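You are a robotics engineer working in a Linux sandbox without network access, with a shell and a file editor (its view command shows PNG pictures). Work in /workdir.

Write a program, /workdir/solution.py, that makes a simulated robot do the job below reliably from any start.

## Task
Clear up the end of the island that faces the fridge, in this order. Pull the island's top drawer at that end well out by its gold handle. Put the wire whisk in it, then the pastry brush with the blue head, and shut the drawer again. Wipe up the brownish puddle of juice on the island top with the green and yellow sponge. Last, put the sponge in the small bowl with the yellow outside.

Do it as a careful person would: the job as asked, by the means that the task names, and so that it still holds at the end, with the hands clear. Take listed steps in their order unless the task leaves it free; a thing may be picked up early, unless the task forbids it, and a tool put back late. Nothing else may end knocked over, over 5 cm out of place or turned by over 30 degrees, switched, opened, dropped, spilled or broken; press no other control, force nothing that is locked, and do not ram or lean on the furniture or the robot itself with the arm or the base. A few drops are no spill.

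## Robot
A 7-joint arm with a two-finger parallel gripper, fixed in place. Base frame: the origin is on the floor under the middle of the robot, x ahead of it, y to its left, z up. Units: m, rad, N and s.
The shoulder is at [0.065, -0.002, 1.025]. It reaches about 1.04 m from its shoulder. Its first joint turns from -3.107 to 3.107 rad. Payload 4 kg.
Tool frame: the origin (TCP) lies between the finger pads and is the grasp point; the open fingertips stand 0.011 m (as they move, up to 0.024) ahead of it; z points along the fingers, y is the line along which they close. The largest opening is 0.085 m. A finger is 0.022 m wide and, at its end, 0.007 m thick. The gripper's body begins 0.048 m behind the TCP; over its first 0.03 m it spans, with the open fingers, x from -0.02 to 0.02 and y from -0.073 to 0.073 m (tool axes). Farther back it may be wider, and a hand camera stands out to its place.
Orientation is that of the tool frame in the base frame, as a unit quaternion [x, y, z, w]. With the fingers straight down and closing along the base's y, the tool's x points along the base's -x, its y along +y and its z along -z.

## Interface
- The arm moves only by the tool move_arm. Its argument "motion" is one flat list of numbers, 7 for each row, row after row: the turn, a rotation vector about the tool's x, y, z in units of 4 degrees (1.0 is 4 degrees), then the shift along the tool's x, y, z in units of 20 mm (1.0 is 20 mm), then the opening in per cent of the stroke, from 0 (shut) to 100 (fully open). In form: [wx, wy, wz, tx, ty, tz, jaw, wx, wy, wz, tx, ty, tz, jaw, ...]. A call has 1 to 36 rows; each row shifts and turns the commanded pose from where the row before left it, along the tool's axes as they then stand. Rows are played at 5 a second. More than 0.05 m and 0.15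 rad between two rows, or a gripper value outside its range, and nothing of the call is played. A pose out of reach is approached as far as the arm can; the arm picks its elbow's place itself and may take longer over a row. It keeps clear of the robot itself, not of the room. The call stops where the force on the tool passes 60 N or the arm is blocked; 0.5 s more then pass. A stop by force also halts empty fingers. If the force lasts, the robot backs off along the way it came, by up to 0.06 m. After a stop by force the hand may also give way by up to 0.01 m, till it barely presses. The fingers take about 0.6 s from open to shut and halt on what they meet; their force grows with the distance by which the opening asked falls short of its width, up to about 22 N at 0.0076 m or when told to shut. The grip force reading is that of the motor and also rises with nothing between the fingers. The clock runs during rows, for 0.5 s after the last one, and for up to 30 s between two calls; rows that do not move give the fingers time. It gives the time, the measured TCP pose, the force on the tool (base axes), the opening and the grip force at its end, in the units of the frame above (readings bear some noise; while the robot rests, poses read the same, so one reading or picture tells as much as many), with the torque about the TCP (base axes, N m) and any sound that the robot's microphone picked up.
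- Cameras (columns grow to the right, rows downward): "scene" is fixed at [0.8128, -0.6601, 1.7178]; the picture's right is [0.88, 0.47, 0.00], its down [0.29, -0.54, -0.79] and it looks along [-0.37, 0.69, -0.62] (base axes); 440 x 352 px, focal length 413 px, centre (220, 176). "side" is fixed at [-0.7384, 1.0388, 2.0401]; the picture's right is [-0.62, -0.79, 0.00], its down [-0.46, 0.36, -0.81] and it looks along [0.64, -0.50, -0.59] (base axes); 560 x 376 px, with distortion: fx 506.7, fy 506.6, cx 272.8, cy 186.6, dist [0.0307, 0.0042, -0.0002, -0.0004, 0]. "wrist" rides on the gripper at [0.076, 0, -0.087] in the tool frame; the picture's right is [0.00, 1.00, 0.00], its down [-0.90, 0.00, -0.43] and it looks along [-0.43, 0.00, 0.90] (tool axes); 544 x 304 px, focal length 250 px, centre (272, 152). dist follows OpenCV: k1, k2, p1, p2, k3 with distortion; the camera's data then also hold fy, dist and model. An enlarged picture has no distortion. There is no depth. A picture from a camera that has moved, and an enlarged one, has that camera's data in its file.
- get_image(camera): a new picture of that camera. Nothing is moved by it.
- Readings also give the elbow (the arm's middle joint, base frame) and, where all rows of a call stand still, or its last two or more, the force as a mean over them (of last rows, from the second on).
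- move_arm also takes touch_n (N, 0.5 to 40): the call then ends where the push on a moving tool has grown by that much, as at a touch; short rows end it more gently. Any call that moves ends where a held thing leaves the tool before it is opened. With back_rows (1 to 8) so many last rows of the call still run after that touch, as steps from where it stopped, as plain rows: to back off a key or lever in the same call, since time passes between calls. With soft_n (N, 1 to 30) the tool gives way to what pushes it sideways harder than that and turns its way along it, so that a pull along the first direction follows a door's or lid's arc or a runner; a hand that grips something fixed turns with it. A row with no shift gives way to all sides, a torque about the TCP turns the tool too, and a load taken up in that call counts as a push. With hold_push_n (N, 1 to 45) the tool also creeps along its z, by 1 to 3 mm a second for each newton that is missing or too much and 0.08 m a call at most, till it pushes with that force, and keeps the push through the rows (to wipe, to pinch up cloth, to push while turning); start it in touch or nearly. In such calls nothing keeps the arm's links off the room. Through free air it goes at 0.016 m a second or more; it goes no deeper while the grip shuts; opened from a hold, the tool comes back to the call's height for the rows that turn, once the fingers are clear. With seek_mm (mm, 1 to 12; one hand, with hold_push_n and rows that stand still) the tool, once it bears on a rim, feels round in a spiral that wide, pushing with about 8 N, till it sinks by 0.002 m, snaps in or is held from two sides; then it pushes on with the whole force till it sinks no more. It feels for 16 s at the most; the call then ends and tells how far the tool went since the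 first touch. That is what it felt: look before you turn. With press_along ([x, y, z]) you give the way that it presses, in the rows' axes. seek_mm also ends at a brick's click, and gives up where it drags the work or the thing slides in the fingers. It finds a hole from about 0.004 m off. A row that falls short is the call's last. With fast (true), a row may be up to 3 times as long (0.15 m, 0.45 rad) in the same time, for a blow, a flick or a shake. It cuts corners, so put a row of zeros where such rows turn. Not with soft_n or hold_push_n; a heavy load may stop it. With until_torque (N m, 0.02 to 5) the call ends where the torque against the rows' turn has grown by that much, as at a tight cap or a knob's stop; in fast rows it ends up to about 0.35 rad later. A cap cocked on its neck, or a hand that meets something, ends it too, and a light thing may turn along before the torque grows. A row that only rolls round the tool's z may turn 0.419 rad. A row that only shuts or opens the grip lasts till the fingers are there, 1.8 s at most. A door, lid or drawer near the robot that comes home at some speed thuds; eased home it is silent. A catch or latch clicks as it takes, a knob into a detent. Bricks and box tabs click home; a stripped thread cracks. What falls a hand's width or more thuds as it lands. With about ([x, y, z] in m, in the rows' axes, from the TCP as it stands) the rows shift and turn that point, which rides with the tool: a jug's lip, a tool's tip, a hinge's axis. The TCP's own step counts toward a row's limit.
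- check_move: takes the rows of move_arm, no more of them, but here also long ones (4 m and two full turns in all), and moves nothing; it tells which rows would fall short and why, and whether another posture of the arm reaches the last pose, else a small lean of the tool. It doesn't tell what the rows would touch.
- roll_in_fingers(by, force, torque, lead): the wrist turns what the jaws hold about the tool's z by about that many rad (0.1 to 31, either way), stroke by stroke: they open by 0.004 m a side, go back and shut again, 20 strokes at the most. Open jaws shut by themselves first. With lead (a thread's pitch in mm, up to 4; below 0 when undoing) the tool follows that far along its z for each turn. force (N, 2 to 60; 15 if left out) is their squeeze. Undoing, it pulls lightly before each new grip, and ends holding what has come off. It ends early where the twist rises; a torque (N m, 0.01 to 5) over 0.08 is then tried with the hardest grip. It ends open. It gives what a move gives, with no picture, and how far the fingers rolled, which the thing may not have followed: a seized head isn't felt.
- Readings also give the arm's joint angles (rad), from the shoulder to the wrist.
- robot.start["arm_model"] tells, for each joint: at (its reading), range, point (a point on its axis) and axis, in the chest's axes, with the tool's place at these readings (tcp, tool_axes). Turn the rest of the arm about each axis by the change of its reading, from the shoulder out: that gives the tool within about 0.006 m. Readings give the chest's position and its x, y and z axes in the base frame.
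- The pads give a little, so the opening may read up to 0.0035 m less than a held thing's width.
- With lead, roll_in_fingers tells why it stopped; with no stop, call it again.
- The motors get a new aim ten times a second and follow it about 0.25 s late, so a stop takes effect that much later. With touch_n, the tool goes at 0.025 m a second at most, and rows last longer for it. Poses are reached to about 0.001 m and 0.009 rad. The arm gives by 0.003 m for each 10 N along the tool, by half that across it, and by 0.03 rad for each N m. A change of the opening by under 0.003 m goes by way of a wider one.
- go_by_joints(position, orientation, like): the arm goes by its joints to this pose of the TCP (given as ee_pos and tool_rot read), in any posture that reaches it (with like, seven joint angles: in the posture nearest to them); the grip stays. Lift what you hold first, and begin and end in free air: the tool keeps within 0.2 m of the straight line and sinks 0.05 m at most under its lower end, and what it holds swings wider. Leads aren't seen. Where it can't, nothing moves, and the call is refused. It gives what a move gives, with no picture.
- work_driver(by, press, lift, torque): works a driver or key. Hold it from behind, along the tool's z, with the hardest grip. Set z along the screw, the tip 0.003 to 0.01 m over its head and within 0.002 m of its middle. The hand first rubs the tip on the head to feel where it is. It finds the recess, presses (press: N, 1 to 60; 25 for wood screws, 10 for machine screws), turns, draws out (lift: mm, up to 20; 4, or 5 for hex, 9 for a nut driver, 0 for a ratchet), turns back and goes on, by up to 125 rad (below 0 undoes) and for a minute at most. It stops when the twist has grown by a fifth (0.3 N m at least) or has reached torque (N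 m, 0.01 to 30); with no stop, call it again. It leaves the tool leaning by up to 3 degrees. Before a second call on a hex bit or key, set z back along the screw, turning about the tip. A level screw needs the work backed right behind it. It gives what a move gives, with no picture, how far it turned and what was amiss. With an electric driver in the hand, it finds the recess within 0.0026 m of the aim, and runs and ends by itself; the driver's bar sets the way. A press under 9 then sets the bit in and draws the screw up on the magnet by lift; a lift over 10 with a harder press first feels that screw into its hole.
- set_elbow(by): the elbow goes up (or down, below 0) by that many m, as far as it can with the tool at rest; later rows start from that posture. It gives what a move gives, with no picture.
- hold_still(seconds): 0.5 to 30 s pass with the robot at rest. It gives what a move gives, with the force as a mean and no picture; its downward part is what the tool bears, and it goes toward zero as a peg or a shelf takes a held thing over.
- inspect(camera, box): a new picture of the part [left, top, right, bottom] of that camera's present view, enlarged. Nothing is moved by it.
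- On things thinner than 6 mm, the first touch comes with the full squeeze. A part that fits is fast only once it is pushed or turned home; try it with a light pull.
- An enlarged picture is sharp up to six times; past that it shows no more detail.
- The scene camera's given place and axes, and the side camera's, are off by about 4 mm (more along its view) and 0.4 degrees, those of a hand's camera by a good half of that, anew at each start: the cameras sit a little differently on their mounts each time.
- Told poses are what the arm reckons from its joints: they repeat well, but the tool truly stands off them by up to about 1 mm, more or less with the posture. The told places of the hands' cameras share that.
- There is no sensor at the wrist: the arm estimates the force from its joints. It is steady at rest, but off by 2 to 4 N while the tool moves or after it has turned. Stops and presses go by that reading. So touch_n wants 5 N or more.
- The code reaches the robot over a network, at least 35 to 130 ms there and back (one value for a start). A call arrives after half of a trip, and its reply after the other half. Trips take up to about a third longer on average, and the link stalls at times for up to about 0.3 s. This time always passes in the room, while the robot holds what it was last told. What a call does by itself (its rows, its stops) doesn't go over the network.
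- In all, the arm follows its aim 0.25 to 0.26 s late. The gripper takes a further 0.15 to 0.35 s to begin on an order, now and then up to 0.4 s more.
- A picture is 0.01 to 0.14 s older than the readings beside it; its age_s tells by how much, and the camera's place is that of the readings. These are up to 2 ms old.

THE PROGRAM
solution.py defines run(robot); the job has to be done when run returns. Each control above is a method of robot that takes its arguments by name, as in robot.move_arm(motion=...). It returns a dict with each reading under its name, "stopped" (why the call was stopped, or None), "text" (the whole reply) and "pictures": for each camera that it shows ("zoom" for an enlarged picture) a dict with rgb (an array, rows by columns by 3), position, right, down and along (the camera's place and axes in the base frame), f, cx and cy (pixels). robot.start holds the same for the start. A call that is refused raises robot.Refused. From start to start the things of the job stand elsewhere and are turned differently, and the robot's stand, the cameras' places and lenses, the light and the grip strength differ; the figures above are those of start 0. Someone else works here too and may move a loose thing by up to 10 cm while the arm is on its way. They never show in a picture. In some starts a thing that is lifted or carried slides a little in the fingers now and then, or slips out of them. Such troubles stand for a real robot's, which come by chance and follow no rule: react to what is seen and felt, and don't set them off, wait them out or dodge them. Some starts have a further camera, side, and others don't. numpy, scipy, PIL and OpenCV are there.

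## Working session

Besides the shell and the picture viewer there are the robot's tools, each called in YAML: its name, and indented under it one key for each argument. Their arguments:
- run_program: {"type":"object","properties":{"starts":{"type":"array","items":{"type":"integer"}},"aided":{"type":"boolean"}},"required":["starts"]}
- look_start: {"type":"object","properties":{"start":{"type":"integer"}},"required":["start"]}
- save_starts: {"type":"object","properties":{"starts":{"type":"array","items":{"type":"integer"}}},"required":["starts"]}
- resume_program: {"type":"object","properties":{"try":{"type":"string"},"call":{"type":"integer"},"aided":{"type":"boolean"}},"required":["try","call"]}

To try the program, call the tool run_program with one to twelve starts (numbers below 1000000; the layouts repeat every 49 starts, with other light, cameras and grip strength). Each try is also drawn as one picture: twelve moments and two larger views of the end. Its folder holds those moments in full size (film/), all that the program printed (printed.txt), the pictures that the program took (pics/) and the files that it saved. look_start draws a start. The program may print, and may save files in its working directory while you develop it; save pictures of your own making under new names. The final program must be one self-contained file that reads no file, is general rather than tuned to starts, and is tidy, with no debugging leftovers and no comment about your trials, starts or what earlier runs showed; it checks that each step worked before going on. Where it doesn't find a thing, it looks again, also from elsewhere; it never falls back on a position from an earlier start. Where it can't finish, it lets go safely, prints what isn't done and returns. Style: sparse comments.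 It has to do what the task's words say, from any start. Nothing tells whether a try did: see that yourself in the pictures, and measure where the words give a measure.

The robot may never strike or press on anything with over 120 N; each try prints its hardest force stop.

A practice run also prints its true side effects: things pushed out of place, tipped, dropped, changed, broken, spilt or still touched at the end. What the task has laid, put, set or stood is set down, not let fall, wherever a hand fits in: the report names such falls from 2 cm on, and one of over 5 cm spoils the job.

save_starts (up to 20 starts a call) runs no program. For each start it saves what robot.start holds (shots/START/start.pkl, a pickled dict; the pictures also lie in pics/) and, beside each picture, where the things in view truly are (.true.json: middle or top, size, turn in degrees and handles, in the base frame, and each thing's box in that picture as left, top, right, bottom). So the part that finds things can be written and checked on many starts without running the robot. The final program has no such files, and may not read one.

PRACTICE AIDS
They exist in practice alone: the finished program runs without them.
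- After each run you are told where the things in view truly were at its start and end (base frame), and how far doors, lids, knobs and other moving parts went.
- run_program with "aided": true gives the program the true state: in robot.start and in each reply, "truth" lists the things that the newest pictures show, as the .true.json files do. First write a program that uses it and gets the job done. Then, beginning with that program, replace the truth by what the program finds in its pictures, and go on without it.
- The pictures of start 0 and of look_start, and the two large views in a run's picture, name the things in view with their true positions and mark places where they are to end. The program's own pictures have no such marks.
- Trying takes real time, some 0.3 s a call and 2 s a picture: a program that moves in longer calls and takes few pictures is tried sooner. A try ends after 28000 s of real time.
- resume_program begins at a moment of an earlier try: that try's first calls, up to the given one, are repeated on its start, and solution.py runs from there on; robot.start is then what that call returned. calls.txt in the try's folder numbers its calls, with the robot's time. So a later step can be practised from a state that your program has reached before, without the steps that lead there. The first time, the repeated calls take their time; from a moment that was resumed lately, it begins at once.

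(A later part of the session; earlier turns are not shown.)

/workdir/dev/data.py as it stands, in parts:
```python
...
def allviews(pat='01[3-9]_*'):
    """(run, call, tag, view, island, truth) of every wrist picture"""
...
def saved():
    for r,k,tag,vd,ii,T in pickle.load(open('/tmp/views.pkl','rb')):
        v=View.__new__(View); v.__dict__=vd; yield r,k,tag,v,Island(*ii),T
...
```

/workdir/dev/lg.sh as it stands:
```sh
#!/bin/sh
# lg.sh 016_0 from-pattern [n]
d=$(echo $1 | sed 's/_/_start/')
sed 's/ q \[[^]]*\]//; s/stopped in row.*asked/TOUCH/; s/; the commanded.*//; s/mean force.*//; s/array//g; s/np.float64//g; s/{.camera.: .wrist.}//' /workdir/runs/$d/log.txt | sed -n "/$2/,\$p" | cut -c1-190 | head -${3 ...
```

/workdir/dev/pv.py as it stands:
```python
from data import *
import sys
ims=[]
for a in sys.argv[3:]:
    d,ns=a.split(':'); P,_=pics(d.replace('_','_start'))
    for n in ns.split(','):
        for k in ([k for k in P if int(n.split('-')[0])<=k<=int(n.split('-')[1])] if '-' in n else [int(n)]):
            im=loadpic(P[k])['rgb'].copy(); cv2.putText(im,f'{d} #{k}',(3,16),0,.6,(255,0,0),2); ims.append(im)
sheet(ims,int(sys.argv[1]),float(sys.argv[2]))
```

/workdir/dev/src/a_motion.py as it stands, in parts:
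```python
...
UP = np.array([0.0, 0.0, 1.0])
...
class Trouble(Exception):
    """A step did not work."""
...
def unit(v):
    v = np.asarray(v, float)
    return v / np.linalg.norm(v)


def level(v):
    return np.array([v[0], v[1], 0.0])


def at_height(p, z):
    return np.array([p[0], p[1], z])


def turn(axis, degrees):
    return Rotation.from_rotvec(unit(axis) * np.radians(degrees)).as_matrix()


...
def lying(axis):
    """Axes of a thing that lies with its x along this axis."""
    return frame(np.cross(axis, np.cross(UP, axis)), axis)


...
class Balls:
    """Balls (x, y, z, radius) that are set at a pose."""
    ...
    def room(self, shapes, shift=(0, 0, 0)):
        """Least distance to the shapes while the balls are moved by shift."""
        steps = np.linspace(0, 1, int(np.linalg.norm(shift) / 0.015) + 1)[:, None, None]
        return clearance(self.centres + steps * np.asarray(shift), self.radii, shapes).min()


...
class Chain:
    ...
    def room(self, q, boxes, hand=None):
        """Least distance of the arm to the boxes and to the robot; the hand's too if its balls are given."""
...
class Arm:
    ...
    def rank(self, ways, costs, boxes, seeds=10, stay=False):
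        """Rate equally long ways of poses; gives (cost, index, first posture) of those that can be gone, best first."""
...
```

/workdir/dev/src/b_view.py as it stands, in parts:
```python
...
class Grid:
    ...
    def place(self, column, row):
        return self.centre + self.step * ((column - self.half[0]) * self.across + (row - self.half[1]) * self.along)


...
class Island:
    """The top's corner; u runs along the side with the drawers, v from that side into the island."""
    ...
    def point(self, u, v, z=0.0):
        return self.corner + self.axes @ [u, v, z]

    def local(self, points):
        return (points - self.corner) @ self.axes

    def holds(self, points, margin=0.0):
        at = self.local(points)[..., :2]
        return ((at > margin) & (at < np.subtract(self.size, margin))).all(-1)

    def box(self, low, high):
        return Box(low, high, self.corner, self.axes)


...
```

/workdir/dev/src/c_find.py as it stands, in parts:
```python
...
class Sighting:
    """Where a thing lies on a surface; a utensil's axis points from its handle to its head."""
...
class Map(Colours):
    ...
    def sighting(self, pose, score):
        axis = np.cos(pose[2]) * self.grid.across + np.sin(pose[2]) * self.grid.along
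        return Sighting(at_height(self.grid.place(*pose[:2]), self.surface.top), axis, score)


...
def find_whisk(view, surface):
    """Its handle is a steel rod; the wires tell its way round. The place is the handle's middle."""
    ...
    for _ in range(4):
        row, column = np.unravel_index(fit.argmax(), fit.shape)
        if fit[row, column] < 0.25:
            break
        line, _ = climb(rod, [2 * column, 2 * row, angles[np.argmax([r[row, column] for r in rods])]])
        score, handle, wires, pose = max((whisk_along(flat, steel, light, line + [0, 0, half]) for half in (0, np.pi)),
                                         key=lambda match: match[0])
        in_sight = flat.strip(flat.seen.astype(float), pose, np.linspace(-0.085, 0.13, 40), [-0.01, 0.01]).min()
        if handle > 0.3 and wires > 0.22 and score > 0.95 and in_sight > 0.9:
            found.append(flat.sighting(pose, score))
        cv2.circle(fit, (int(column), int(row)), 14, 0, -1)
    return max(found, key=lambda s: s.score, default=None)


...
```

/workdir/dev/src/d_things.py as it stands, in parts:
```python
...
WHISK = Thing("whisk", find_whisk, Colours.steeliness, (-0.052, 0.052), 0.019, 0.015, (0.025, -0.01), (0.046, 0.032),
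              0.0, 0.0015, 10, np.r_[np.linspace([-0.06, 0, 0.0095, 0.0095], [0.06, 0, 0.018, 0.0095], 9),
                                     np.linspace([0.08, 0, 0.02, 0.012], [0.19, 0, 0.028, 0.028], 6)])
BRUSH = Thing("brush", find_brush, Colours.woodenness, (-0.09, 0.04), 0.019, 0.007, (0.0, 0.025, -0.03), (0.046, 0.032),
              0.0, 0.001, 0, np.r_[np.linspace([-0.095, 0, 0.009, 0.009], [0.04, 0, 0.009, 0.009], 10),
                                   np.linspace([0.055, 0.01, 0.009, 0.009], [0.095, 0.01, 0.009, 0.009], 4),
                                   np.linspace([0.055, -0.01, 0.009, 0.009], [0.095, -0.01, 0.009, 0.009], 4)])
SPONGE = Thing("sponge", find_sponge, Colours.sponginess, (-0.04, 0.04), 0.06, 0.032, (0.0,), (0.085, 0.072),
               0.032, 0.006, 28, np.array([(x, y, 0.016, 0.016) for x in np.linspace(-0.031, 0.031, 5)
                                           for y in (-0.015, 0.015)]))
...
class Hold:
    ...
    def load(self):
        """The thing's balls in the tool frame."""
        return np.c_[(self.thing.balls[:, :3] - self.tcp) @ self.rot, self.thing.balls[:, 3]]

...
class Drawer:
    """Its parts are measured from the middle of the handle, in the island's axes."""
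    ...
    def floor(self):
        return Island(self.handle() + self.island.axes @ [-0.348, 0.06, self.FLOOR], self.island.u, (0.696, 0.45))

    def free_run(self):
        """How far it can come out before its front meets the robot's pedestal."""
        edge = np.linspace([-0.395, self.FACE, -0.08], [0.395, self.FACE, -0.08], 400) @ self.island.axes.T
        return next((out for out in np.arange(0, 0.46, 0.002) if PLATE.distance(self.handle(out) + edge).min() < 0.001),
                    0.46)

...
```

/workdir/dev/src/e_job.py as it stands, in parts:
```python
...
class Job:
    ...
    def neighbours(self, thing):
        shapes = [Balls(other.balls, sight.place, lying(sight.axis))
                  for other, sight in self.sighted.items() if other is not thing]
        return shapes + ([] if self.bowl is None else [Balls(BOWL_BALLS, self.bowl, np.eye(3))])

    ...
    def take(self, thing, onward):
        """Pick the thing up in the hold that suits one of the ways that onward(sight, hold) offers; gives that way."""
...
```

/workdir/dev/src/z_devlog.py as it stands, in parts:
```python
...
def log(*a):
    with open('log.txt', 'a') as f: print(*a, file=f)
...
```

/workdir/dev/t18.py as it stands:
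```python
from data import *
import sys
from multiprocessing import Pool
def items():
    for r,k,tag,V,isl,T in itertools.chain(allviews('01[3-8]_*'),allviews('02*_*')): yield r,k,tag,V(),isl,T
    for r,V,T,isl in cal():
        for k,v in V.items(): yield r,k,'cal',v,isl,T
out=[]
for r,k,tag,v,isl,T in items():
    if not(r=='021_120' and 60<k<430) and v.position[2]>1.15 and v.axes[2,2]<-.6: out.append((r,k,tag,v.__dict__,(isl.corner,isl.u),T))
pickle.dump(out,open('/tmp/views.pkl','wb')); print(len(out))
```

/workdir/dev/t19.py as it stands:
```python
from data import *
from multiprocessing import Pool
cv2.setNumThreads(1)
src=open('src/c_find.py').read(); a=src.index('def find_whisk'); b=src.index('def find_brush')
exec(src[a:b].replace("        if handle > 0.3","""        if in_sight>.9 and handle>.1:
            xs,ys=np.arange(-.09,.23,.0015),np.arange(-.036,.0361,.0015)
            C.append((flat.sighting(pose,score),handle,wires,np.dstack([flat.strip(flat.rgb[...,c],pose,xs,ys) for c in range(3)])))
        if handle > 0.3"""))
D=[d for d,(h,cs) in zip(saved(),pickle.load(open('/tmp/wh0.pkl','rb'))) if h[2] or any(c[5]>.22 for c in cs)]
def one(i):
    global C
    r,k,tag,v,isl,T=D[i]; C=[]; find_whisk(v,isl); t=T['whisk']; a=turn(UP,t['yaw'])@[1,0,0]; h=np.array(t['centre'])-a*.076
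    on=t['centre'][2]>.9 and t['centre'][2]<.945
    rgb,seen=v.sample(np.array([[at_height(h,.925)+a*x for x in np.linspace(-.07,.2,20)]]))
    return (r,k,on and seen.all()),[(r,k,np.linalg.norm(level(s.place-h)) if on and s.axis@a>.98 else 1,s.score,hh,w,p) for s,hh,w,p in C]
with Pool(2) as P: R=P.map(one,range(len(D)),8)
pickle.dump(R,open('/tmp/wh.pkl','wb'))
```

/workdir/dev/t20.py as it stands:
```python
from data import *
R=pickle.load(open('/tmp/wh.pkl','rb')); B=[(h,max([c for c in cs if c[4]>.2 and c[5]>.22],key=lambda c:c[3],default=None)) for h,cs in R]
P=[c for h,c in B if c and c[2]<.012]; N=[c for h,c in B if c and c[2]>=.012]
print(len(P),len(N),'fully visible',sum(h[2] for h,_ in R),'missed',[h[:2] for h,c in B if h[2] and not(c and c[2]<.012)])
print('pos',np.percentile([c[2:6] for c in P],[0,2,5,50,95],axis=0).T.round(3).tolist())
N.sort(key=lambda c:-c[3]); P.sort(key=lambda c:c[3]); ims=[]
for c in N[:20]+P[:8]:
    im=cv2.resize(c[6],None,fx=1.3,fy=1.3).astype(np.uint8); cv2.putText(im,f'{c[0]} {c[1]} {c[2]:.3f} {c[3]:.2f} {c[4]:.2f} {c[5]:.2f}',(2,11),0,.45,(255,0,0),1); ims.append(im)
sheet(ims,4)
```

run_program:
  starts: [119,120,124,126,127,128,129,131,132,133,134,136]
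  aided: true

```text
start 119: the program ran to its end; ended at 335 s after 150 calls; force stops 0; side effects: none; picture: runs/022_start119/film.png
truly, at the start (base frame, m): left top drawer middle [0.793, 0.062, 0.766], slid to 0.0 (shut 0.0, open 0.46); whisk middle [0.677, 0.456, 0.937], turned -118.0 degrees; pastry brush middle [0.527, 0.224, 0.916], turned 70.0 degrees; sponge middle [0.65, 0.113, 0.926]; cereal bowl middle [0.843, 0.356, 0.944], turned 116.0 degrees
truly, at the end (base frame, m): left top drawer middle [0.793, 0.062, 0.766], slid to 0.0 (shut 0.0, open 0.46); whisk middle [0.727, 0.24, 0.756], turned -38.0 degrees; pastry brush middle [0.689, 0.179, 0.747], turned 144.0 degrees; sponge middle [0.851, 0.36, 0.952]; cereal bowl middle [0.843, 0.356, 0.944], turned 116.0 degrees; apple middle [0.939, 0.604, 0.955], turned -45.0 degrees; serving bowl middle [0.969, 0.587, 0.96], turned -45.0 degrees; orange middle [1.007, 0.579, 0.956], turned -6.0 degrees; lemon middle [1.11, 0.262, 0.938], turned -45.0 degrees; water jug middle [1.145, 0.411, 1.015], turned -105.0 degrees
truly, parts that move: left top drawer slides from 0 (shut) to 460 (open) mm: 0 at the start, 0 to 297 on the way, 0 at the end; kitchen scale tare button slides from 0 (shut) to 2 (open) mm: -0 at the start, -0 to -0 on the way, -0 at the end; right pantry door turns from 0 (shut) to 105 (open) degrees: 0 at the start, 0 to 0 on the way, 0 at the end; left pantry door turns from 0 (shut) to 95 (open) degrees: 0 at the start, 0 to 0 on the way, 0 at the end
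16 20 40 36 11 18 9 All done.

start 120: the program ran to its end; ended at 301 s after 132 calls; force stops 0; side effects: none; picture: runs/022_start120/film.png
truly, at the start (base frame, m): left top drawer middle [0.722, 0.203, 0.766], slid to 0.0 (shut 0.0, open 0.46); whisk middle [0.633, 0.589, 0.937], turned -144.0 degrees; pastry brush middle [0.384, 0.294, 0.916], turned 146.0 degrees; sponge middle [0.449, 0.455, 0.926]; cereal bowl middle [0.802, 0.432, 0.944], turned 142.0 degrees
truly, at the end (base frame, m): left top drawer middle [0.722, 0.203, 0.766], slid to 0.0 (shut 0.0, open 0.46); whisk middle [0.558, 0.28, 0.769], turned -45.0 degrees; pastry brush middle [0.666, 0.128, 0.748], turned -45.0 degrees; sponge middle [0.809, 0.436, 0.952]; cereal bowl middle [0.802, 0.432, 0.944], turned 142.0 degrees; lemon middle [1.039, 0.403, 0.938], turned -45.0 degrees; kitchen scale middle [1.018, 0.213, 0.919], turned -45.0 degrees; water jug middle [1.075, 0.552, 1.015], turned -105.0 degrees; serving bowl middle [0.898, 0.729, 0.96], turned -45.0 degrees; apple middle [0.868, 0.746, 0.955], turned -45.0 degrees; orange middle [0.936, 0.721, 0.956], turned -6.0 degrees; kitchen scale tare button middle [0.996, 0.113, 0.929], slid to -0.0 (shut 0.0, open 0.002)
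truly, parts that move: left top drawer slides from 0 (shut) to 460 (open) mm: 0 at the start, 0 to 197 on the way, 0 at the end; kitchen scale tare button slides from 0 (shut) to 2 (open) mm: -0 at the start, -0 to -0 on the way, -0 at the end; right pantry door turns from 0 (shut) to 105 (open) degrees: 0 at the start, 0 to 0 on the way, 0 at the end; left pantry door turns from 0 (shut) to 95 (open) degrees: 0 at the start, 0 to 0 on the way, 0 at the end; dial turns from 0 (shut) to 355 (open) degrees: 0 at the start, 0 to 0 on the way, 0 at the end
16 24 17 35 13 18 9 All done.

start 124: the program ran to its end; ended at 332 s after 143 calls; force stops 0; side effects: none; picture: runs/022_start124/film.png
truly, at the start (base frame, m): left top drawer middle [0.568, 0.454, 0.766], slid to 0.0 (shut 0.0, open 0.46); whisk middle [0.22, 0.67, 0.937], turned 90.0 degrees; pastry brush middle [0.376, 0.319, 0.916], turned 125.0 degrees; sponge middle [0.229, 0.301, 0.926]; cereal bowl middle [0.402, 0.704, 0.944], turned -155.0 degrees
truly, at the end (base frame, m): left top drawer middle [0.568, 0.454, 0.766], slid to 0.0 (shut 0.0, open 0.46); whisk middle [0.418, 0.564, 0.769], turned 179.0 degrees; pastry brush middle [0.469, 0.358, 0.748], turned 0.0 degrees; sponge middle [0.401, 0.705, 0.95]; cereal bowl middle [0.402, 0.704, 0.944], turned -155.0 degrees; apple middle [0.287, 0.941, 0.955], turned 0.0 degrees; serving bowl middle [0.32, 0.95, 0.96], turned 0.0 degrees; orange middle [0.353, 0.971, 0.956], turned 39.0 degrees; lemon middle [0.65, 0.82, 0.938], turned 0.0 degrees; water jug middle [0.57, 0.95, 1.015], turned -60.0 degrees
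truly, parts that move: left top drawer slides from 0 (shut) to 460 (open) mm: 0 at the start, 0 to 397.2 on the way, 0 at the end; kitchen scale tare button slides from 0 (shut) to 2 (open) mm: -0 at the start, -0 to -0 on the way, -0 at the end; left pantry door turns from 0 (shut) to 95 (open) degrees: 0 at the start, 0 to 0 on the way, 0 at the end; right pantry door turns from 0 (shut) to 105 (open) degrees: 0 at the start, 0 to 0 on the way, 0 at the end
16 22 33 28 13 21 10 All done.

start 126: the program ran to its end; ended at 405 s after 177 calls; force stops 0; side effects: none; picture: runs/022_start126/film.png
truly, at the start (base frame, m): left top drawer middle [0.722, -0.08, 0.766], slid to 0.0 (shut 0.0, open 0.46); whisk middle [0.683, 0.3, 0.937], turned -58.0 degrees; pastry brush middle [0.434, -0.013, 0.916], turned -26.0 degrees; sponge middle [0.466, 0.139, 0.926]; cereal bowl middle [0.872, 0.058, 0.944], turned -42.0 degrees
truly, at the end (base frame, m): left top drawer middle [0.722, -0.08, 0.766], slid to 0.0 (shut 0.0, open 0.46); whisk middle [0.61, -0.034, 0.763], turned -37.0 degrees; pastry brush middle [0.615, -0.103, 0.748], turned -45.0 degrees; sponge middle [0.872, 0.057, 0.95]; cereal bowl middle [0.872, 0.058, 0.944], turned -42.0 degrees; lemon middle [1.039, 0.121, 0.938], turned -45.0 degrees; kitchen scale middle [1.018, -0.07, 0.919], turned -45.0 degrees; kitchen scale tare button middle [0.996, -0.17, 0.929], slid to -0.0 (shut 0.0, open 0.002); water jug middle [1.075, 0.269, 1.015], turned -105.0 degrees
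truly, parts that move: left top drawer slides from 0 (shut) to 460 (open) mm: 0 at the start, 0 to 197.1 on the way, 0 at the end; kitchen scale tare button slides from 0 (shut) to 2 (open) mm: -0 at the start, -0 to -0 on the way, -0 at the end; left pantry door turns from 0 (shut) to 95 (open) degrees: 0 at the start, 0 to 0 on the way, 0 at the end; right pantry door turns from 0 (shut) to 105 (open) degrees: 0 at the start, 0 to 0 on the way, 0 at the end; dial turns from 0 (shut) to 355 (open) degrees: 0 at the start, 0 to 0 on the way, 0 at the end
19 19 38 54 12 23 12 All done.

start 127: the program ran to its end; ended at 310 s after 132 calls; force stops 0; side effects: none; picture: runs/022_start127/film.png
truly, at the start (base frame, m): left top drawer middle [0.722, 0.132, 0.766], slid to 0.0 (shut 0.0, open 0.46); whisk middle [0.551, 0.504, 0.937], turned 48.0 degrees; pastry brush middle [0.51, 0.307, 0.916], turned 53.0 degrees; sponge middle [0.626, 0.155, 0.926]; cereal bowl middle [0.765, 0.487, 0.944], turned -138.0 degrees
truly, at the end (base frame, m): left top drawer middle [0.722, 0.132, 0.766], slid to 0.0 (shut 0.0, open 0.46); whisk middle [0.54, 0.216, 0.769], turned 134.0 degrees; pastry brush middle [0.636, 0.09, 0.748], turned -45.0 degrees; sponge middle [0.773, 0.493, 0.953]; cereal bowl middle [0.765, 0.487, 0.944], turned -138.0 degrees; apple middle [0.868, 0.675, 0.955], turned -45.0 degrees; serving bowl middle [0.898, 0.658, 0.96], turned -45.0 degrees; orange middle [0.936, 0.65, 0.956], turned -6.0 degrees; water jug middle [1.075, 0.481, 1.015], turned -105.0 degrees; lemon middle [1.039, 0.333, 0.938], turned -45.0 degrees
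truly, parts that move: left top drawer slides from 0 (shut) to 460 (open) mm: 0 at the start, 0 to 197 on the way, 0 at the end; kitchen scale tare button slides from 0 (shut) to 2 (open) mm: -0 at the start, -0 to -0 on the way, -0 at the end; left pantry door turns from 0 (shut) to 95 (open) degrees: 0 at the start, 0 to 0 on the way, 0 at the end; right pantry door turns from 0 (shut) to 105 (open) degrees: 0 at the start, 0 to 0 on the way, 0 at the end
18 23 25 19 16 21 10 All done.

start 128: the program ran to its end; ended at 294 s after 120 calls; force stops 0; side effects: none; picture: runs/022_start128/film.png
truly, at the start (base frame, m): left top drawer middle [0.793, -0.151, 0.766], slid to 0.0 (shut 0.0, open 0.46); whisk middle [0.696, 0.209, 0.937], turned 135.0 degrees; pastry brush middle [0.486, -0.07, 0.916], turned -92.0 degrees; sponge middle [0.626, -0.155, 0.926]; cereal bowl middle [0.927, 0.086, 0.944], turned 151.0 degrees
truly, at the end (base frame, m): left top drawer middle [0.793, -0.151, 0.766], slid to 0.0005 (shut 0.0, open 0.46); whisk middle [0.696, 0.209, 0.937], turned 135.0 degrees; pastry brush middle [0.767, 0.006, 0.748], turned -45.0 degrees; sponge middle [0.936, 0.087, 0.953]; cereal bowl middle [0.927, 0.086, 0.944], turned 151.0 degrees; lemon middle [1.11, 0.05, 0.938], turned -45.0 degrees; apple middle [0.939, 0.392, 0.955], turned -45.0 degrees; serving bowl middle [0.969, 0.375, 0.96], turned -45.0 degrees; orange middle [1.007, 0.367, 0.956], turned -6.0 degrees; water jug middle [1.145, 0.198, 1.015], turned -105.0 degrees; kitchen scale middle [1.089, -0.141, 0.919], turned -45.0 degrees
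truly, parts that move: left top drawer slides from 0 (shut) to 460 (open) mm: 0 at the start, 0 to 401.1 on the way, 0.5 at the end; kitchen scale tare button slides from 0 (shut) to 2 (open) mm: -0 at the start, -0 to -0 on the way, -0 at the end; left pantry door turns from 0 (shut) to 95 (open) degrees: 0 at the start, 0 to 0 on the way, 0 at the end; right pantry door turns from 0 (shut) to 105 (open) degrees: 0 at the start, 0 to 0 on the way, 0 at the end; dial turns from 0 (shut) to 355 (open) degrees: 0 at the start, 0 to 0 on the way, 0 at the end
15 22 21 22 12 18 10 Not done: putting the whisk in the drawer (the whisk is not seen in the drawer)

start 129: the program ran to its end; ended at 323 s after 140 calls; force stops 0; side effects: none; picture: runs/022_start129/film.png
truly, at the start (base frame, m): left top drawer middle [0.722, -0.01, 0.766], slid to 0.0 (shut 0.0, open 0.46); whisk middle [0.549, 0.298, 0.937], turned -152.0 degrees; pastry brush middle [0.438, 0.127, 0.916], turned -45.0 degrees; sponge middle [0.415, 0.056, 0.926]; cereal bowl middle [0.795, 0.291, 0.944], turned -140.0 degrees
truly, at the end (base frame, m): left top drawer middle [0.722, -0.01, 0.766], slid to 0.0 (shut 0.0, open 0.46); whisk middle [0.626, 0.005, 0.769], turned 136.0 degrees; pastry brush middle [0.654, -0.073, 0.748], turned 135.0 degrees; sponge middle [0.796, 0.29, 0.951]; cereal bowl middle [0.796, 0.291, 0.944], turned -140.0 degrees; apple middle [0.868, 0.533, 0.955], turned -45.0 degrees; serving bowl middle [0.898, 0.516, 0.96], turned -45.0 degrees; orange middle [0.936, 0.508, 0.956], turned -6.0 degrees; lemon middle [1.039, 0.191, 0.938], turned -45.0 degrees; water jug middle [1.075, 0.339, 1.015], turned -105.0 degrees
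truly, parts that move: left top drawer slides from 0 (shut) to 460 (open) mm: 0 at the start, 0 to 197 on the way, 0 at the end; kitchen scale tare button slides from 0 (shut) to 2 (open) mm: -0 at the start, -0 to -0 on the way, -0 at the end; right pantry door turns from 0 (shut) to 105 (open) degrees: 0 at the start, 0 to 0 on the way, 0 at the end; left pantry door turns from 0 (shut) to 95 (open) degrees: 0 at the start, 0 to 0 on the way, 0 at the end
16 16 18 48 12 21 9 All done.

start 131: the program ran to its end; ended at 274 s after 115 calls; force stops 0; side effects: none; picture: runs/022_start131/film.png
truly, at the start (base frame, m): left top drawer middle [0.793, 0.062, 0.766], slid to 0.0 (shut 0.0, open 0.46); whisk middle [0.7, 0.46, 0.937], turned 45.0 degrees; pastry brush middle [0.646, 0.106, 0.916], turned 159.0 degrees; sponge middle [0.45, 0.219, 0.926]; cereal bowl middle [0.869, 0.307, 0.944], turned 73.0 degrees
truly, at the end (base frame, m): left top drawer middle [0.793, 0.062, 0.766], slid to 0.0 (shut 0.0, open 0.46); whisk middle [0.677, 0.162, 0.769], turned 134.0 degrees; pastry brush middle [0.674, 0.04, 0.748], turned 136.0 degrees; sponge middle [0.878, 0.309, 0.953]; cereal bowl middle [0.869, 0.307, 0.944], turned 73.0 degrees; lemon middle [1.11, 0.262, 0.938], turned -45.0 degrees; apple middle [0.939, 0.604, 0.955], turned -45.0 degrees; serving bowl middle [0.969, 0.587, 0.96], turned -45.0 degrees; water jug middle [1.145, 0.411, 1.015], turned -105.0 degrees; orange middle [1.007, 0.579, 0.956], turned -6.0 degrees; kitchen scale middle [1.089, 0.071, 0.919], turned -45.0 degrees
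truly, parts that move: left top drawer slides from 0 (shut) to 460 (open) mm: 0 at the start, 0 to 297.2 on the way, 0 at the end; kitchen scale tare button slides from 0 (shut) to 2 (open) mm: -0 at the start, -0 to -0 on the way, -0 at the end; left pantry door turns from 0 (shut) to 95 (open) degrees: 0 at the start, 0 to 0 on the way, 0 at the end; right pantry door turns from 0 (shut) to 105 (open) degrees: 0 at the start, 0 to 0 on the way, 0 at the end
15 21 16 19 12 23 9 All done.

start 132: the program ran to its end; ended at 305 s after 133 calls; force stops 0; side effects: none; picture: runs/022_start132/film.png
truly, at the start (base frame, m): left top drawer middle [0.318, 0.604, 0.766], slid to 0.0 (shut 0.0, open 0.46); whisk middle [0.029, 0.831, 0.937], turned 0.0 degrees; pastry brush middle [0.044, 0.432, 0.916], turned 170.0 degrees; sponge middle [0.065, 0.563, 0.926]; cereal bowl middle [0.277, 0.83, 0.944], turned 166.0 degrees
truly, at the end (base frame, m): left top drawer middle [0.318, 0.604, 0.766], slid to 0.0001 (shut 0.0, open 0.46); whisk middle [0.067, 0.904, 0.923], turned 16.0 degrees; pastry brush middle [0.319, 0.503, 0.748], turned -179.0 degrees; sponge middle [0.279, 0.837, 0.951]; cereal bowl middle [0.277, 0.83, 0.944], turned 166.0 degrees; lemon middle [0.4, 0.97, 0.938], turned 0.0 degrees; kitchen scale middle [0.52, 0.82, 0.919], turned 0.0 degrees; kitchen scale tare button middle [0.575, 0.734, 0.929], slid to -0.0 (shut 0.0, open 0.002); water jug middle [0.32, 1.1, 1.015], turned -60.0 degrees
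truly, parts that move: left top drawer slides from 0 (shut) to 460 (open) mm: 0 at the start, 0 to 182.5 on the way, 0.1 at the end; kitchen scale tare button slides from 0 (shut) to 2 (open) mm: -0 at the start, -0 to -0 on the way, -0 at the end; right pantry door turns from 0 (shut) to 105 (open) degrees: 0 at the start, 0 to 0 on the way, 0 at the end; left pantry door turns from 0 (shut) to 95 (open) degrees: 0 at the start, 0 to 0 on the way, 0 at the end; dial turns from 0 (shut) to 355 (open) degrees: 0 at the start, 0 to 0 on the way, 0 at the end
18 25 29 19 11 21 10 Not done: putting the whisk in the drawer (the arm finds no way there)

start 133: the program ran to its end; ended at 290 s after 125 calls; force stops 0; side effects: none; picture: runs/022_start133/film.png
truly, at the start (base frame, m): left top drawer middle [0.652, 0.274, 0.766], slid to 0.0 (shut 0.0, open 0.46); whisk middle [0.558, 0.672, 0.937], turned 45.0 degrees; pastry brush middle [0.474, 0.3, 0.916], turned -46.0 degrees; sponge middle [0.346, 0.443, 0.926]; cereal bowl middle [0.669, 0.57, 0.944], turned 84.0 degrees
truly, at the end (base frame, m): left top drawer middle [0.652, 0.274, 0.766], slid to 0.0 (shut 0.0, open 0.46); whisk middle [0.54, 0.276, 0.769], turned 136.0 degrees; pastry brush middle [0.58, 0.195, 0.748], turned -45.0 degrees; sponge middle [0.675, 0.574, 0.952]; cereal bowl middle [0.669, 0.57, 0.944], turned 84.0 degrees; apple middle [0.797, 0.816, 0.955], turned -45.0 degrees; serving bowl middle [0.827, 0.799, 0.96], turned -45.0 degrees; lemon middle [0.969, 0.474, 0.938], turned -45.0 degrees; orange middle [0.865, 0.791, 0.956], turned -6.0 degrees
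truly, parts that move: left top drawer slides from 0 (shut) to 460 (open) mm: 0 at the start, 0 to 181.7 on the way, 0 at the end; kitchen scale tare button slides from 0 (shut) to 2 (open) mm: -0 at the start, -0 to -0 on the way, -0 at the end; right pantry door turns from 0 (shut) to 105 (open) degrees: 0 at the start, 0 to 0 on the way, 0 at the end; left pantry door turns from 0 (shut) to 95 (open) degrees: 0 at the start, 0 to 0 on the way, 0 at the end
17 26 22 15 14 21 10 All done.

start 134: the program ran to its end; ended at 278 s after 114 calls; force stops 0; side effects: none; picture: runs/022_start134/film.png
truly, at the start (base frame, m): left top drawer middle [0.722, 0.061, 0.766], slid to 0.0 (shut 0.0, open 0.46); whisk middle [0.629, 0.46, 0.937], turned 45.0 degrees; pastry brush middle [0.39, 0.189, 0.916], turned 160.0 degrees; sponge middle [0.679, 0.347, 0.926]; cereal bowl middle [0.848, 0.238, 0.944], turned -142.0 degrees
truly, at the end (base frame, m): left top drawer middle [0.722, 0.061, 0.766], slid to 0.0 (shut 0.0, open 0.46); whisk middle [0.532, 0.136, 0.767], turned 137.0 degrees; pastry brush middle [0.634, 0.019, 0.748], turned -44.0 degrees; sponge middle [0.855, 0.24, 0.952]; cereal bowl middle [0.848, 0.238, 0.944], turned -142.0 degrees; lemon middle [1.039, 0.262, 0.938], turned -45.0 degrees; kitchen scale middle [1.018, 0.071, 0.919], turned -45.0 degrees; kitchen scale tare button middle [0.996, -0.029, 0.929], slid to -0.0 (shut 0.0, open 0.002); water jug middle [1.075, 0.411, 1.015], turned -105.0 degrees; serving bowl middle [0.898, 0.587, 0.96], turned -45.0 degrees
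truly, parts that move: left top drawer slides from 0 (shut) to 460 (open) mm: 0 at the start, 0 to 197.1 on the way, 0 at the end; kitchen scale tare button slides from 0 (shut) to 2 (open) mm: -0 at the start, -0 to -0 on the way, -0 at the end; right pantry door turns from 0 (shut) to 105 (open) degrees: 0 at the start, 0 to 0 on the way, 0 at the end; left pantry door turns from 0 (shut) to 95 (open) degrees: 0 at the start, 0 to 0 on the way, 0 at the end; dial turns from 0 (shut) to 355 (open) degrees: 0 at the start, 0 to 0 on the way, 0 at the end
15 16 21 21 10 21 10 All done.

start 136: the program ran to its end; ended at 306 s after 130 calls; force stops 0; side effects: none; picture: runs/022_start136/film.png
truly, at the start (base frame, m): left top drawer middle [0.793, 0.062, 0.766], slid to 0.0 (shut 0.0, open 0.46); whisk middle [0.7, 0.46, 0.937], turned 45.0 degrees; pastry brush middle [0.435, 0.26, 0.916], turned 42.0 degrees; sponge middle [0.495, 0.146, 0.926]; cereal bowl middle [0.866, 0.297, 0.944], turned 30.0 degrees
truly, at the end (base frame, m): left top drawer middle [0.793, 0.062, 0.766], slid to 0.0 (shut 0.0, open 0.46); whisk middle [0.652, 0.179, 0.763], turned 131.0 degrees; pastry brush middle [0.678, 0.038, 0.748], turned -46.0 degrees; sponge middle [0.873, 0.299, 0.951]; cereal bowl middle [0.866, 0.297, 0.944], turned 30.0 degrees; lemon middle [1.11, 0.262, 0.938], turned -45.0 degrees; serving bowl middle [0.969, 0.587, 0.96], turned -45.0 degrees; apple middle [0.939, 0.604, 0.955], turned -45.0 degrees; water jug middle [1.145, 0.411, 1.015], turned -105.0 degrees; kitchen scale middle [1.089, 0.071, 0.919], turned -45.0 degrees; orange middle [1.007, 0.579, 0.956], turned -6.0 degrees
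truly, parts that move: left top drawer slides from 0 (shut) to 460 (open) mm: 0 at the start, 0 to 297.1 on the way, 0 at the end; kitchen scale tare button slides from 0 (shut) to 2 (open) mm: -0 at the start, -0 to -0 on the way, -0 at the end; right pantry door turns from 0 (shut) to 105 (open) degrees: 0 at the start, 0 to 0 on the way, 0 at the end; left pantry door turns from 0 (shut) to 95 (open) degrees: 0 at the start, 0 to 0 on the way, 0 at the end
17 21 28 19 12 23 10 All done.
```

```bash
cd /workdir/dev; cat > tb.sh <<'E'
#!/bin/sh
# tb.sh 022 : troubles per run
for d in /workdir/runs/$1_*; do echo -n "$(basename $d | sed 's/start//'): "; awk '/^#/{n=$1} /^==/{t=$2} /!!/{printf "%s %s %s; ",t,n,$2} /refind None/{printf "%s %s refind; ",t,n} /thud/{printf "%s %s THUD; ",t,n} /REFUSED/{printf "%s %s refused; ",t,n}' $d/log.txt | cut -c1-330; echo; done | grep -v '^$'
E
chmod +x tb.sh; ./tb.sh 022; ./lg.sh 022_132 '== whisk' 45 | grep -v "follow_bowl\|go_b" | cut -c1-110; python3 pv.py 3 .7 022_128:15,38-50 022_132:44-54
```

```text
022_119: whisk #48 THUD; whisk #50 Slipped; whisk #71 Missing; brush #91 Slipped; brush #107 Missing; 
022_120: brush #73 Slipped; 
022_124: whisk #52 Slipped; 
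022_126: whisk #51 Slipped; whisk #70 Missing; brush #93 Trouble; 
022_127: 
022_128: whisk #51 Missing; whisk #58 Trouble; 
022_129: brush #63 Slipped; brush #77 Slipped; 
022_131: 
022_132: whisk #52 refind; whisk #57 Trouble; whisk #60 Trouble; whisk #62 Trouble; whisk #64 Trouble; whisk #66 Trouble; whisk #68 Trouble; whisk #70 Trouble; whisk #72 Trouble; 
022_133: 
022_134: 
022_136: whisk #48 Slipped; 
== whisk
   > rank (14, 0.75) 0.1s
#44 114.6 move 8  [0.4644, 0.2864, 1.1279] F [-7.6, -5.5, -3.5] w 0.0851 0.2  
#45 117.6 move 12  [0.2585, 0.6171, 1.0824] F [-7.6, -4.7, -3.4] w 0.0851 0.0  
#47 122.0 move 10  [0.0228, 0.7429, 1.1475] F [-7.4, -6.3, -3.2] w 0.0851 0.1  
#49 get_image 
   > locate (([-0.0499,  0.8301,  0.9093]), ([1.    , 0.0075, 0.    ]), 1.71) 2.6s
   > resting ((0.909), (0.0)) 0.0s
   > rank (7, 1.29) 0.2s
   > rank (69, 2.35) 0.5s
   MOVED 50 whisk [0.061 0.894 0.932] by [32. 63. -5.] in tool [-109.   57.  100.] 20.0
#50 131.9 move 13  [-0.02, 0.7845, 1.0136] F [-6.3, 0.2, 0.1] w 0.0465 0.0  
   MOVED 51 whisk [0.067 0.904 0.923] by [ 6. 10. -9.] in tool [-118.   63.  111.] 16.0
#52 get_image 
   > refind None 0.1s
   > rank (13, 0.73) 0.2s
#53 137.1 move 13  [0.0205, 0.7351, 1.1476] F [-7.6, -1.5, -2.8] w 0.0851 0.1  
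#55 get_image 
   > rank (11, 1.0) 0.1s
#56 142.8 move 4  [0.0532, 0.7634, 1.1232] F [-9.1, -3.1, -2.0] w 0.0851 0.1  
#57 get_image 
   > locate (([-0.0114,  0.887 ,  0.9093]), ([0.9558, 0.2939, 0.    ]), 1.72) 4.3s
   > resting ((0.909), (0.0)) 0.0s
   > rank (0, []) 0.2s
   > rank (0, []) 0.0s
   !! Trouble the arm finds no way there
   > rank (11, 0.93) 0.2s
#58 147.1 move 4  [0.0522, 0.7642, 1.122] F [-8.4, -2.9, -4.4] w 0.0851 0.1  
#60 get_image 
   > locate (([-0.0102,  0.8872,  0.9093]), ([0.9549, 0.297 , 0.    ]), 1.68) 2.4s
   > resting ((0.909), (0.0)) 0.0s
   > rank (0, []) 0.2s
   > rank (0, []) 0.0s
   !! Trouble the arm finds no way there
   > rank (10, 0.91) 0.2s
#61 152.8 move 4  [0.0542, 0.7642, 1.1234] F [-7.7, -2.8, -4.8] w 0.0851 0.1  
```

View /workdir/dev/v.png

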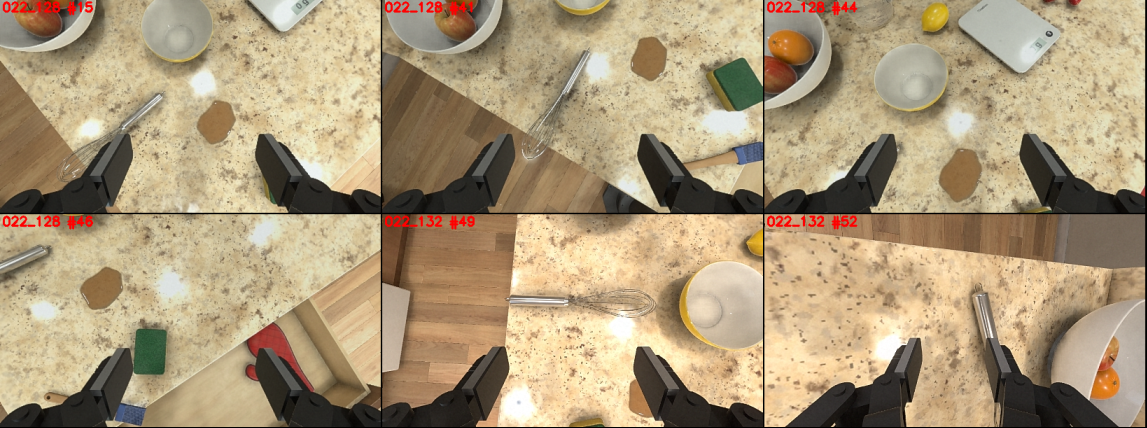

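```bash
cd /workdir/dev; cat > t35.py <<'E'
from data import *
import data,sys
w0=whisk_along
def w(flat,steel,light,pose):
    r=w0(flat,steel,light,pose); print('  ',np.round(r[:3],2),(flat.grid.place(*r[3][:2])-p)[:2].round(3),end=''); return r
data.whisk_along=w
for r,k,tag,V,isl,T in allviews(sys.argv[1]):
    if str(k) in sys.argv[2:]:
        t=T['whisk'];a=turn(UP,t['yaw'])@[1,0,0]; p=np.array(t['centre'])-a*.078; print(r,find_whisk(V(),isl))
E
python3 t35.py 022_start128 15 41; ./lg.sh 022_119 '#44 ' 14 | cut -c1-170;  ./lg.sh 022_126 '#88 ' 14 | cut -c1-170; grep -h -B3 "Slipped the" ../runs/02[12]_*/log.txt | grep "^#.*left the tool" | sed 's/ q \[[^]]*\]//; s/F \[[^]]*\]//; s/; the comm.*//' | cut -c1-140
```

```text
   [1.22 0.67 0.1 ] [ 0.004 -0.   ]   [1.17 0.68 0.  ] [-0.002  0.006]   [ 0.66 -0.03  0.  ] [0.199 0.334]   [ 0.77 -0.14  0.  ] [0.141 0.275]   [ 0.88 -0.1   0.  ] [0.132 0.293]   [ 1.33 -0.11  0.07] [0.132 0.291]   [1.17 0.68 0.  ] [-0.002  0.006]   [1.22 0.67 0.1 ] [ 0.004 -0.   ]022_128 None
   [ 0.76 -0.06  0.  ] [0.153 0.266]   [ 1.14 -0.06  0.02] [0.152 0.265]   [0.93 0.22 0.43] [-0.061  0.064]   [1.56 0.29 0.48] [-0.003  0.006]   [0.75 0.1  0.  ] [0.157 0.293]   [1.04 0.1  0.02] [0.155 0.276]   [ 0.73 -0.1   0.  ] [0.149 0.291]   [ 1.06 -0.15 -0.02] [0.144 0.277]022_128 None
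#44 115.5 move 8 {'touch_n': 8} [0.6933, 0.4905, 0.9349] F [-0.8, 0.5, 0.1] w 0.0464 0.1  
#45 117.4 move 2  [0.6935, 0.4903, 0.9354] F [-1.2, 1.1, -0.4] w 0.0204 28.8  
   MOVED 46 whisk [0.677 0.456 1.   ] by [ 0.  0. 63.] in tool [-28.   1. -26.] -118.0
#46 119.0 move 5  [0.6941, 0.4906, 0.9993] F [0.0, 1.1, -1.8] w 0.0204 28.7  
   MOVED 47 whisk [ 0.465 -0.026  1.003] by [-212. -482.    3.] in tool [-27.   1. -27.] -46.0
#47 123.6 move 20  [0.4378, 0.0011, 1.0009] F [0.8, 1.5, 0.5] w 0.0204 29.3  
   MOVED 48 whisk [0.517 0.03  0.756] by [  52.   56. -247.] in tool [-126.   41.   85.] -38.0
#48 128.9 move 36 {'touch_n': 7} [0.438, 0.0022, 0.8894] F [1.2, 0.4, -2.0] w 0.0 23.2  heard: thud | stopped in row 24: the held thing left the tool
#49 130.7 move 6  [0.4375, 0.0005, 1.002] F [-0.7, -0.2, -1.4] w 0.0 23.7  
#50 136.1 move 20  [0.6955, 0.4893, 0.9999] F [-1.9, -0.7, -1.4] w 0.0 23.3  
   !! Slipped the whisk slipped out
#51 137.7 move 1  [0.6951, 0.4903, 1.0206] F [-1.6, -0.5, -0.9] w 0.0 23.5  
   > rank (21, 0.5) 0.2s
#52 140.1 move 8  [0.6046, 0.4056, 1.1464] F [-0.7, -0.8, -0.9] w 0.0852 0.1  
#88 216.4 move 3  [0.4324, -0.0101, 0.9655] F [0.5, -0.2, -1.7] w 0.0201 39.6  
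   MOVED 89 pastry brush [ 0.428 -0.214  0.947] by [  -6. -203.    0.] in tool [10. -0. 18.] 135.0
#89 223.0 move 30  [0.4355, -0.2211, 0.9648] F [0.3, -2.0, -1.4] w 0.0186 40.2  
   MOVED 90 pastry brush [ 0.432 -0.211  0.772] by [   4.    3. -175.] in tool [10. -0. 18.] 135.0
#90 230.8 move 36 {'touch_n': 7} [0.4394, -0.2177, 0.7896] F [-1.1, -1.8, 4.0] w 0.0186 40.1  
   MOVED 91 whisk [ 0.462 -0.187  0.763] by [2. 1. 0.] in tool [ 6. 37. 25.] -45.0
   MOVED 91 pastry brush [ 0.432 -0.21   0.77 ] by [ 0.  1. -2.] in tool [11. -0. 18.] 135.0
#91 231.9 move 7 {'touch_n': 7} [0.4399, -0.2176, 0.788] F [0.6, 0.5, -2.1] w 0.0186 39.5  TOUCH
   MOVED 92 pastry brush [ 0.428 -0.214  0.948] by [ -4.  -4. 178.] in tool [10.  0. 18.] 135.0
#92 234.5 move 10  [0.4352, -0.2214, 0.9662] F [-1.5, 0.0, -3.8] w 0.0186 39.7  
   MOVED 93 pastry brush [ 0.442 -0.014  0.947] by [ 14. 200.  -1.] in tool [10. -0. 17.] -24.0
#93 241.1 move 30  [0.4324, -0.0101, 0.9645] F [0.3, 0.7, -2.2] w 0.0186 39.3  
   !! Trouble the brush does not go into the drawer
   MOVED 94 pastry brush [ 0.442 -0.017  0.946] by [ 0. -3. -1.] in tool [10.  0. 17.] -26.0
#55 136.7 move 36 {'touch_n': 7} [0.508, 0.2614, 0.9307]  w 0.0 33.1  stopped in row 21: the held thing left the tool
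#48 128.9 move 36 {'touch_n': 7} [0.438, 0.0022, 0.8894]  w 0.0 23.2  heard: thud | stopped in row 24: the held thing left the tool
#89 217.9 move 36 {'touch_n': 7} [0.4809, -0.0578, 0.9112]  w 0.0 14.5  stopped in row 13: the held thing left the tool
#73 176.1 move 30  [0.4627, 0.2227, 0.9643]  w 0.0 28.5  stopped in row 10: the held thing left the tool
#49 132.6 move 36 {'touch_n': 7} [0.414, -0.1772, 0.8167]  w 0.0 28.5  stopped in row 36: the held thing left the tool
#63 168.1 move 15  [0.5354, -0.0198, 0.9826]  w 0.0 31.1  stopped in row 9: the held thing left the tool
#77 197.5 move 31  [0.5395, -0.1608, 0.9793]  w 0.0 31.4  stopped in row 30: the held thing left the tool
#48 123.3 move 20  [0.6363, 0.2786, 0.9817]  w 0.0 29.9  stopped in row 7: the held thing left the tool
```

```bash
cd /workdir/dev; python3 - <<'E'
p='src/c_find.py'; s=open(p).read()
s=s.replace('''        if handle > 0.3 and wires > 0.22 and score > 0.95 and in_sight > 0.9:
            found.append(flat.sighting(pose, score))
''','''        sight = flat.sighting(pose, score + handle + wires)
        if handle > 0.12 and wires > 0.22 and sight.score > 1.7 and in_sight > 0.9 and surface.holds(sight.place, 0.015):
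            found.append(sight)
''')
open(p,'w').write(s)
s=open('t19.py').read()
s=s.replace('if handle > 0.3','if handle > 0.12').replace('if in_sight>.9 and handle>.1:','if in_sight>.9 and handle>0 and surface.holds(sight.place,.015):').replace('C.append((flat.sighting(pose,score),','C.append((sight,')
import re
s=re.sub(r'D=\[d for.*',"D=list(saved())",s); open('t19.py','w').write(s)
E
sed -i 's/c\[4\]>.2/c[4]>.05/' t20.py; python3 t18.py; python3 t19.py; python3 t20.py
```

```text
1085
Still running in the background as job /tmp/bash_jobs.1000/5f8826bd3040 (pid 7347).
```

```bash
cat /tmp/bash_jobs.1000/5f8826bd3040/stdout; cd /workdir/dev; python3 - <<'E'
import pickle
from data import *
R=pickle.load(open('/tmp/wh.pkl','rb'))
print(sorted({(round(c[3],2),round(c[4],2),round(c[5],2),c[0],c[1],round(c[2],3)) for h,cs in R for c in cs if c[2]>=.012 and c[5]>.2 and c[3]>1.4 and not any(d[2]<.012 and d[3]>c[3] for d in cs)},key=lambda x:-x[0]).__repr__().replace('np.float64',''))
E
```

```text
1085
157 5 fully visible 138 missed [('013_7', 3), ('014_11', 58), ('018_75', 6), ('020_62', 53), ('021_109', 44), ('022_124', 5), ('022_132', 133), ('11', 's2'), ('22', 'whisk')]
pos [[0.0, 0.001, 0.001, 0.004, 0.007], [2.127, 2.219, 2.332, 2.728, 3.127], [0.29, 0.358, 0.472, 0.661, 0.775], [0.298, 0.336, 0.368, 0.494, 0.622]]
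[((2.2), (0.15), (0.53), '021_112', 7, (0.093)), ((1.59), (0.1), (0.38), '017_21', 8, 1), ((1.47), (0.11), (0.23), '015_8', 38, (0.197)), ((1.42), (0.07), (0.32), '021_119', 6, 1)]
```

```bash
cd /workdir/dev; sed -i 's/if handle > 0.12 and wires/if handle > 0.2 and wires/' src/c_find.py; sed -i 's/if handle > 0.12/if handle > 0.2/g' t19.py; grep -l "Job(" t*.py; cat t14.py | head -50; ls ../shots | wc -l
```

```text
from data import *
def at(v,p,r=.01):
    g=Grid(p,r,.002); rgb,s=v.sample(g.points); return np.array([np.median(t) for t in tones(rgb)]) if s.all() else np.full(3,np.nan)
def pts(T):
    b=T['pastry brush']; a=turn(UP,b['yaw'])@[1,0,0]
    return [at_height(T['sponge']['centre'],.942),np.array(b['centre'])+a*.055,np.array(b['centre'])+a*.083]
R=[]
for i in range(60):
    s,T=load(i)
    for c in ('scene','side'):
        v=View(s['pictures'][c]); m=np.array([np.median(t) for t in tones(v.rgb)])
        if 'sponge' in T and 'pastry brush' in T: R.append(np.r_[m,np.concatenate([at(v,p,.006)-m for p in pts(T)])])
print(np.nanpercentile(np.array(R)[::2],[0,5,50,95,100],axis=0));print(np.nanpercentile(np.array(R)[1::2],[0,5,50,95,100],axis=0))
R=[]
for n,V,T,I in cal():
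    for k,v in V.items():
        if k[0]!='h': m=np.array(Map(v,I,0,.004).stone); R.append(np.r_[m,np.concatenate([at(v,p,.006)-m for p in pts(T)])])
print(np.nanpercentile(np.array(R),[0,5,50,95,100],axis=0))
60
```

```bash
cd /workdir/dev; cat > mc.py <<'E'
from data import *
import sys,types
from multiprocessing import Pool
OK=[5,7,15,34,35,40,43,4,22,23,28,29,31,36,47,44,46,21,33,38,41,8,9,11,12,14,16,24,26,30,42,48]
class Done(Exception): pass
def setup(i):
    s,T=load(i); j=Job(types.SimpleNamespace(start=s)); dr=T['left top drawer']; h=np.array(dr['handles'][0]); v=-unit(dr['axis']); u=np.cross(v,UP)
    j.island=Island(at_height(h-u*.427+v*HV,.91),u); j.drawer=Drawer(j.island,h); j.drawer.out=min(j.drawer.free_run(),.4)
    j.drawer.contents=[j.drawer.floor().box([.47,-.05,0],[.66,.4,.03])]
    A=lambda t: turn(UP,t['yaw'])@[1,0,0]; w,b,sp=T['whisk'],T['pastry brush'],T['sponge']; c=np.array(sp['corners'])
    j.sighted={WHISK:Sighting(at_height(w['centre']-A(w)*.078,.91),A(w)),BRUSH:Sighting(at_height(b['centre'],.91),A(b)),
      SPONGE:Sighting(at_height(sp['centre'],.91),unit(level(max([c[1]-c[0],c[2]-c[1]],key=np.linalg.norm))))}
    j.bowl=at_height(T['cereal bowl']['centre'],.91); return j
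HV=-.02
def one(a):
    i,name,seed=a
    try: j=setup(i)
    except KeyError: return None
    rng=np.random.default_rng(seed*100+i); th={'whisk':WHISK,'brush':BRUSH}.get(name,SPONGE); s0=j.sighted[th]; b0=j.bowl
    for _ in range(200):
        d=turn(UP,rng.uniform(0,360))@[rng.uniform(.04,.1),0,0]
        if name=='bowl':
            j.bowl=b0+d; s=s0
        else:
            ax=turn(UP,rng.uniform(-20,20))@s0.axis; s=Sighting(s0.place+(s0.axis-ax)*th.middle+d,ax)
        if j.island.holds(s.place+s.axis*th.middle*.6,.03) and Balls(th.balls,s.place,lying(s.axis)).room(j.neighbours(th))>.003: break
    else: return None
    if th is not WHISK: del j.sighted[WHISK]
    if th is SPONGE: del j.sighted[BRUSH]; j.drawer.out=0; j.puddle=j.island.point(.29,.27)[None]
    if th is BRUSH: j.drawer.contents.append(Balls(WHISK.balls,j.drawer.floor().point(.11,.09),j.island.axes))
    j.locate=lambda t:s
    def begin(ways,costs,boxes,seeds=10,on_the_way=None):
        r=j.arm.rank(ways,costs,boxes,seeds)
        if not r: raise Trouble('nogrip' if not len(ways) else 'noway')
        raise Done(r[0][0])
    j.arm.begin=begin
    try: j.take(th,j.ways_with_sponge if th is SPONGE else j.ways_into_drawer)
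    except Done as e: return name,e.args[0]
    except Trouble as e:
        r=level((j.bowl if name=='bowl' else s.place)-j.arm.chain.shoulder); return name,f'{i}/{seed} {e} r{np.linalg.norm(r):.2f} a{np.degrees(np.arccos(abs(unit(r)@s.axis))):.0f}'
if __name__=='__main__':
    m=pickle.load(open('../runs/022_start132/meta.pkl','rb')); HV=-Island(*m['extra']['island']).local(np.array(m['truth']['left top drawer']['handles'][0]))[1]; print(HV)
    for name in sys.argv[2:]:
        with Pool(2) as P: R=[r[1] for r in P.map(one,[(i,name,s) for i in OK for s in range(int(sys.argv[1]))],1) if r]
        print(name,len(R),np.percentile([r for r in R if not isinstance(r,str)],[50,90,100]).round(1),[r for r in R if isinstance(r,str)],flush=True)
E
time OMP_NUM_THREADS=1 OPENBLAS_NUM_THREADS=1 python3 mc.py 5 whisk brush
```

```text
0.00887475250507101
whisk 160 [1.1 1.9 3.1] ['34/4 nogrip r0.93 a68']
brush 160 [1.8 2.3 2.9] []
real	5m51.361s
user	11m12.913s
sys	0m18.485s
```

```bash
cd /workdir/dev; time OMP_NUM_THREADS=1 OPENBLAS_NUM_THREADS=1 python3 mc.py 3 bowl sponge
```

```text
0.00887475250507101
bowl 96 [0.8 1.7 5.2] ['42/2 noway r1.06 a63']
sponge 96 [0.8 1.6 1.9] []
real	2m13.739s
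user	4m8.894s
sys	0m14.692s
```

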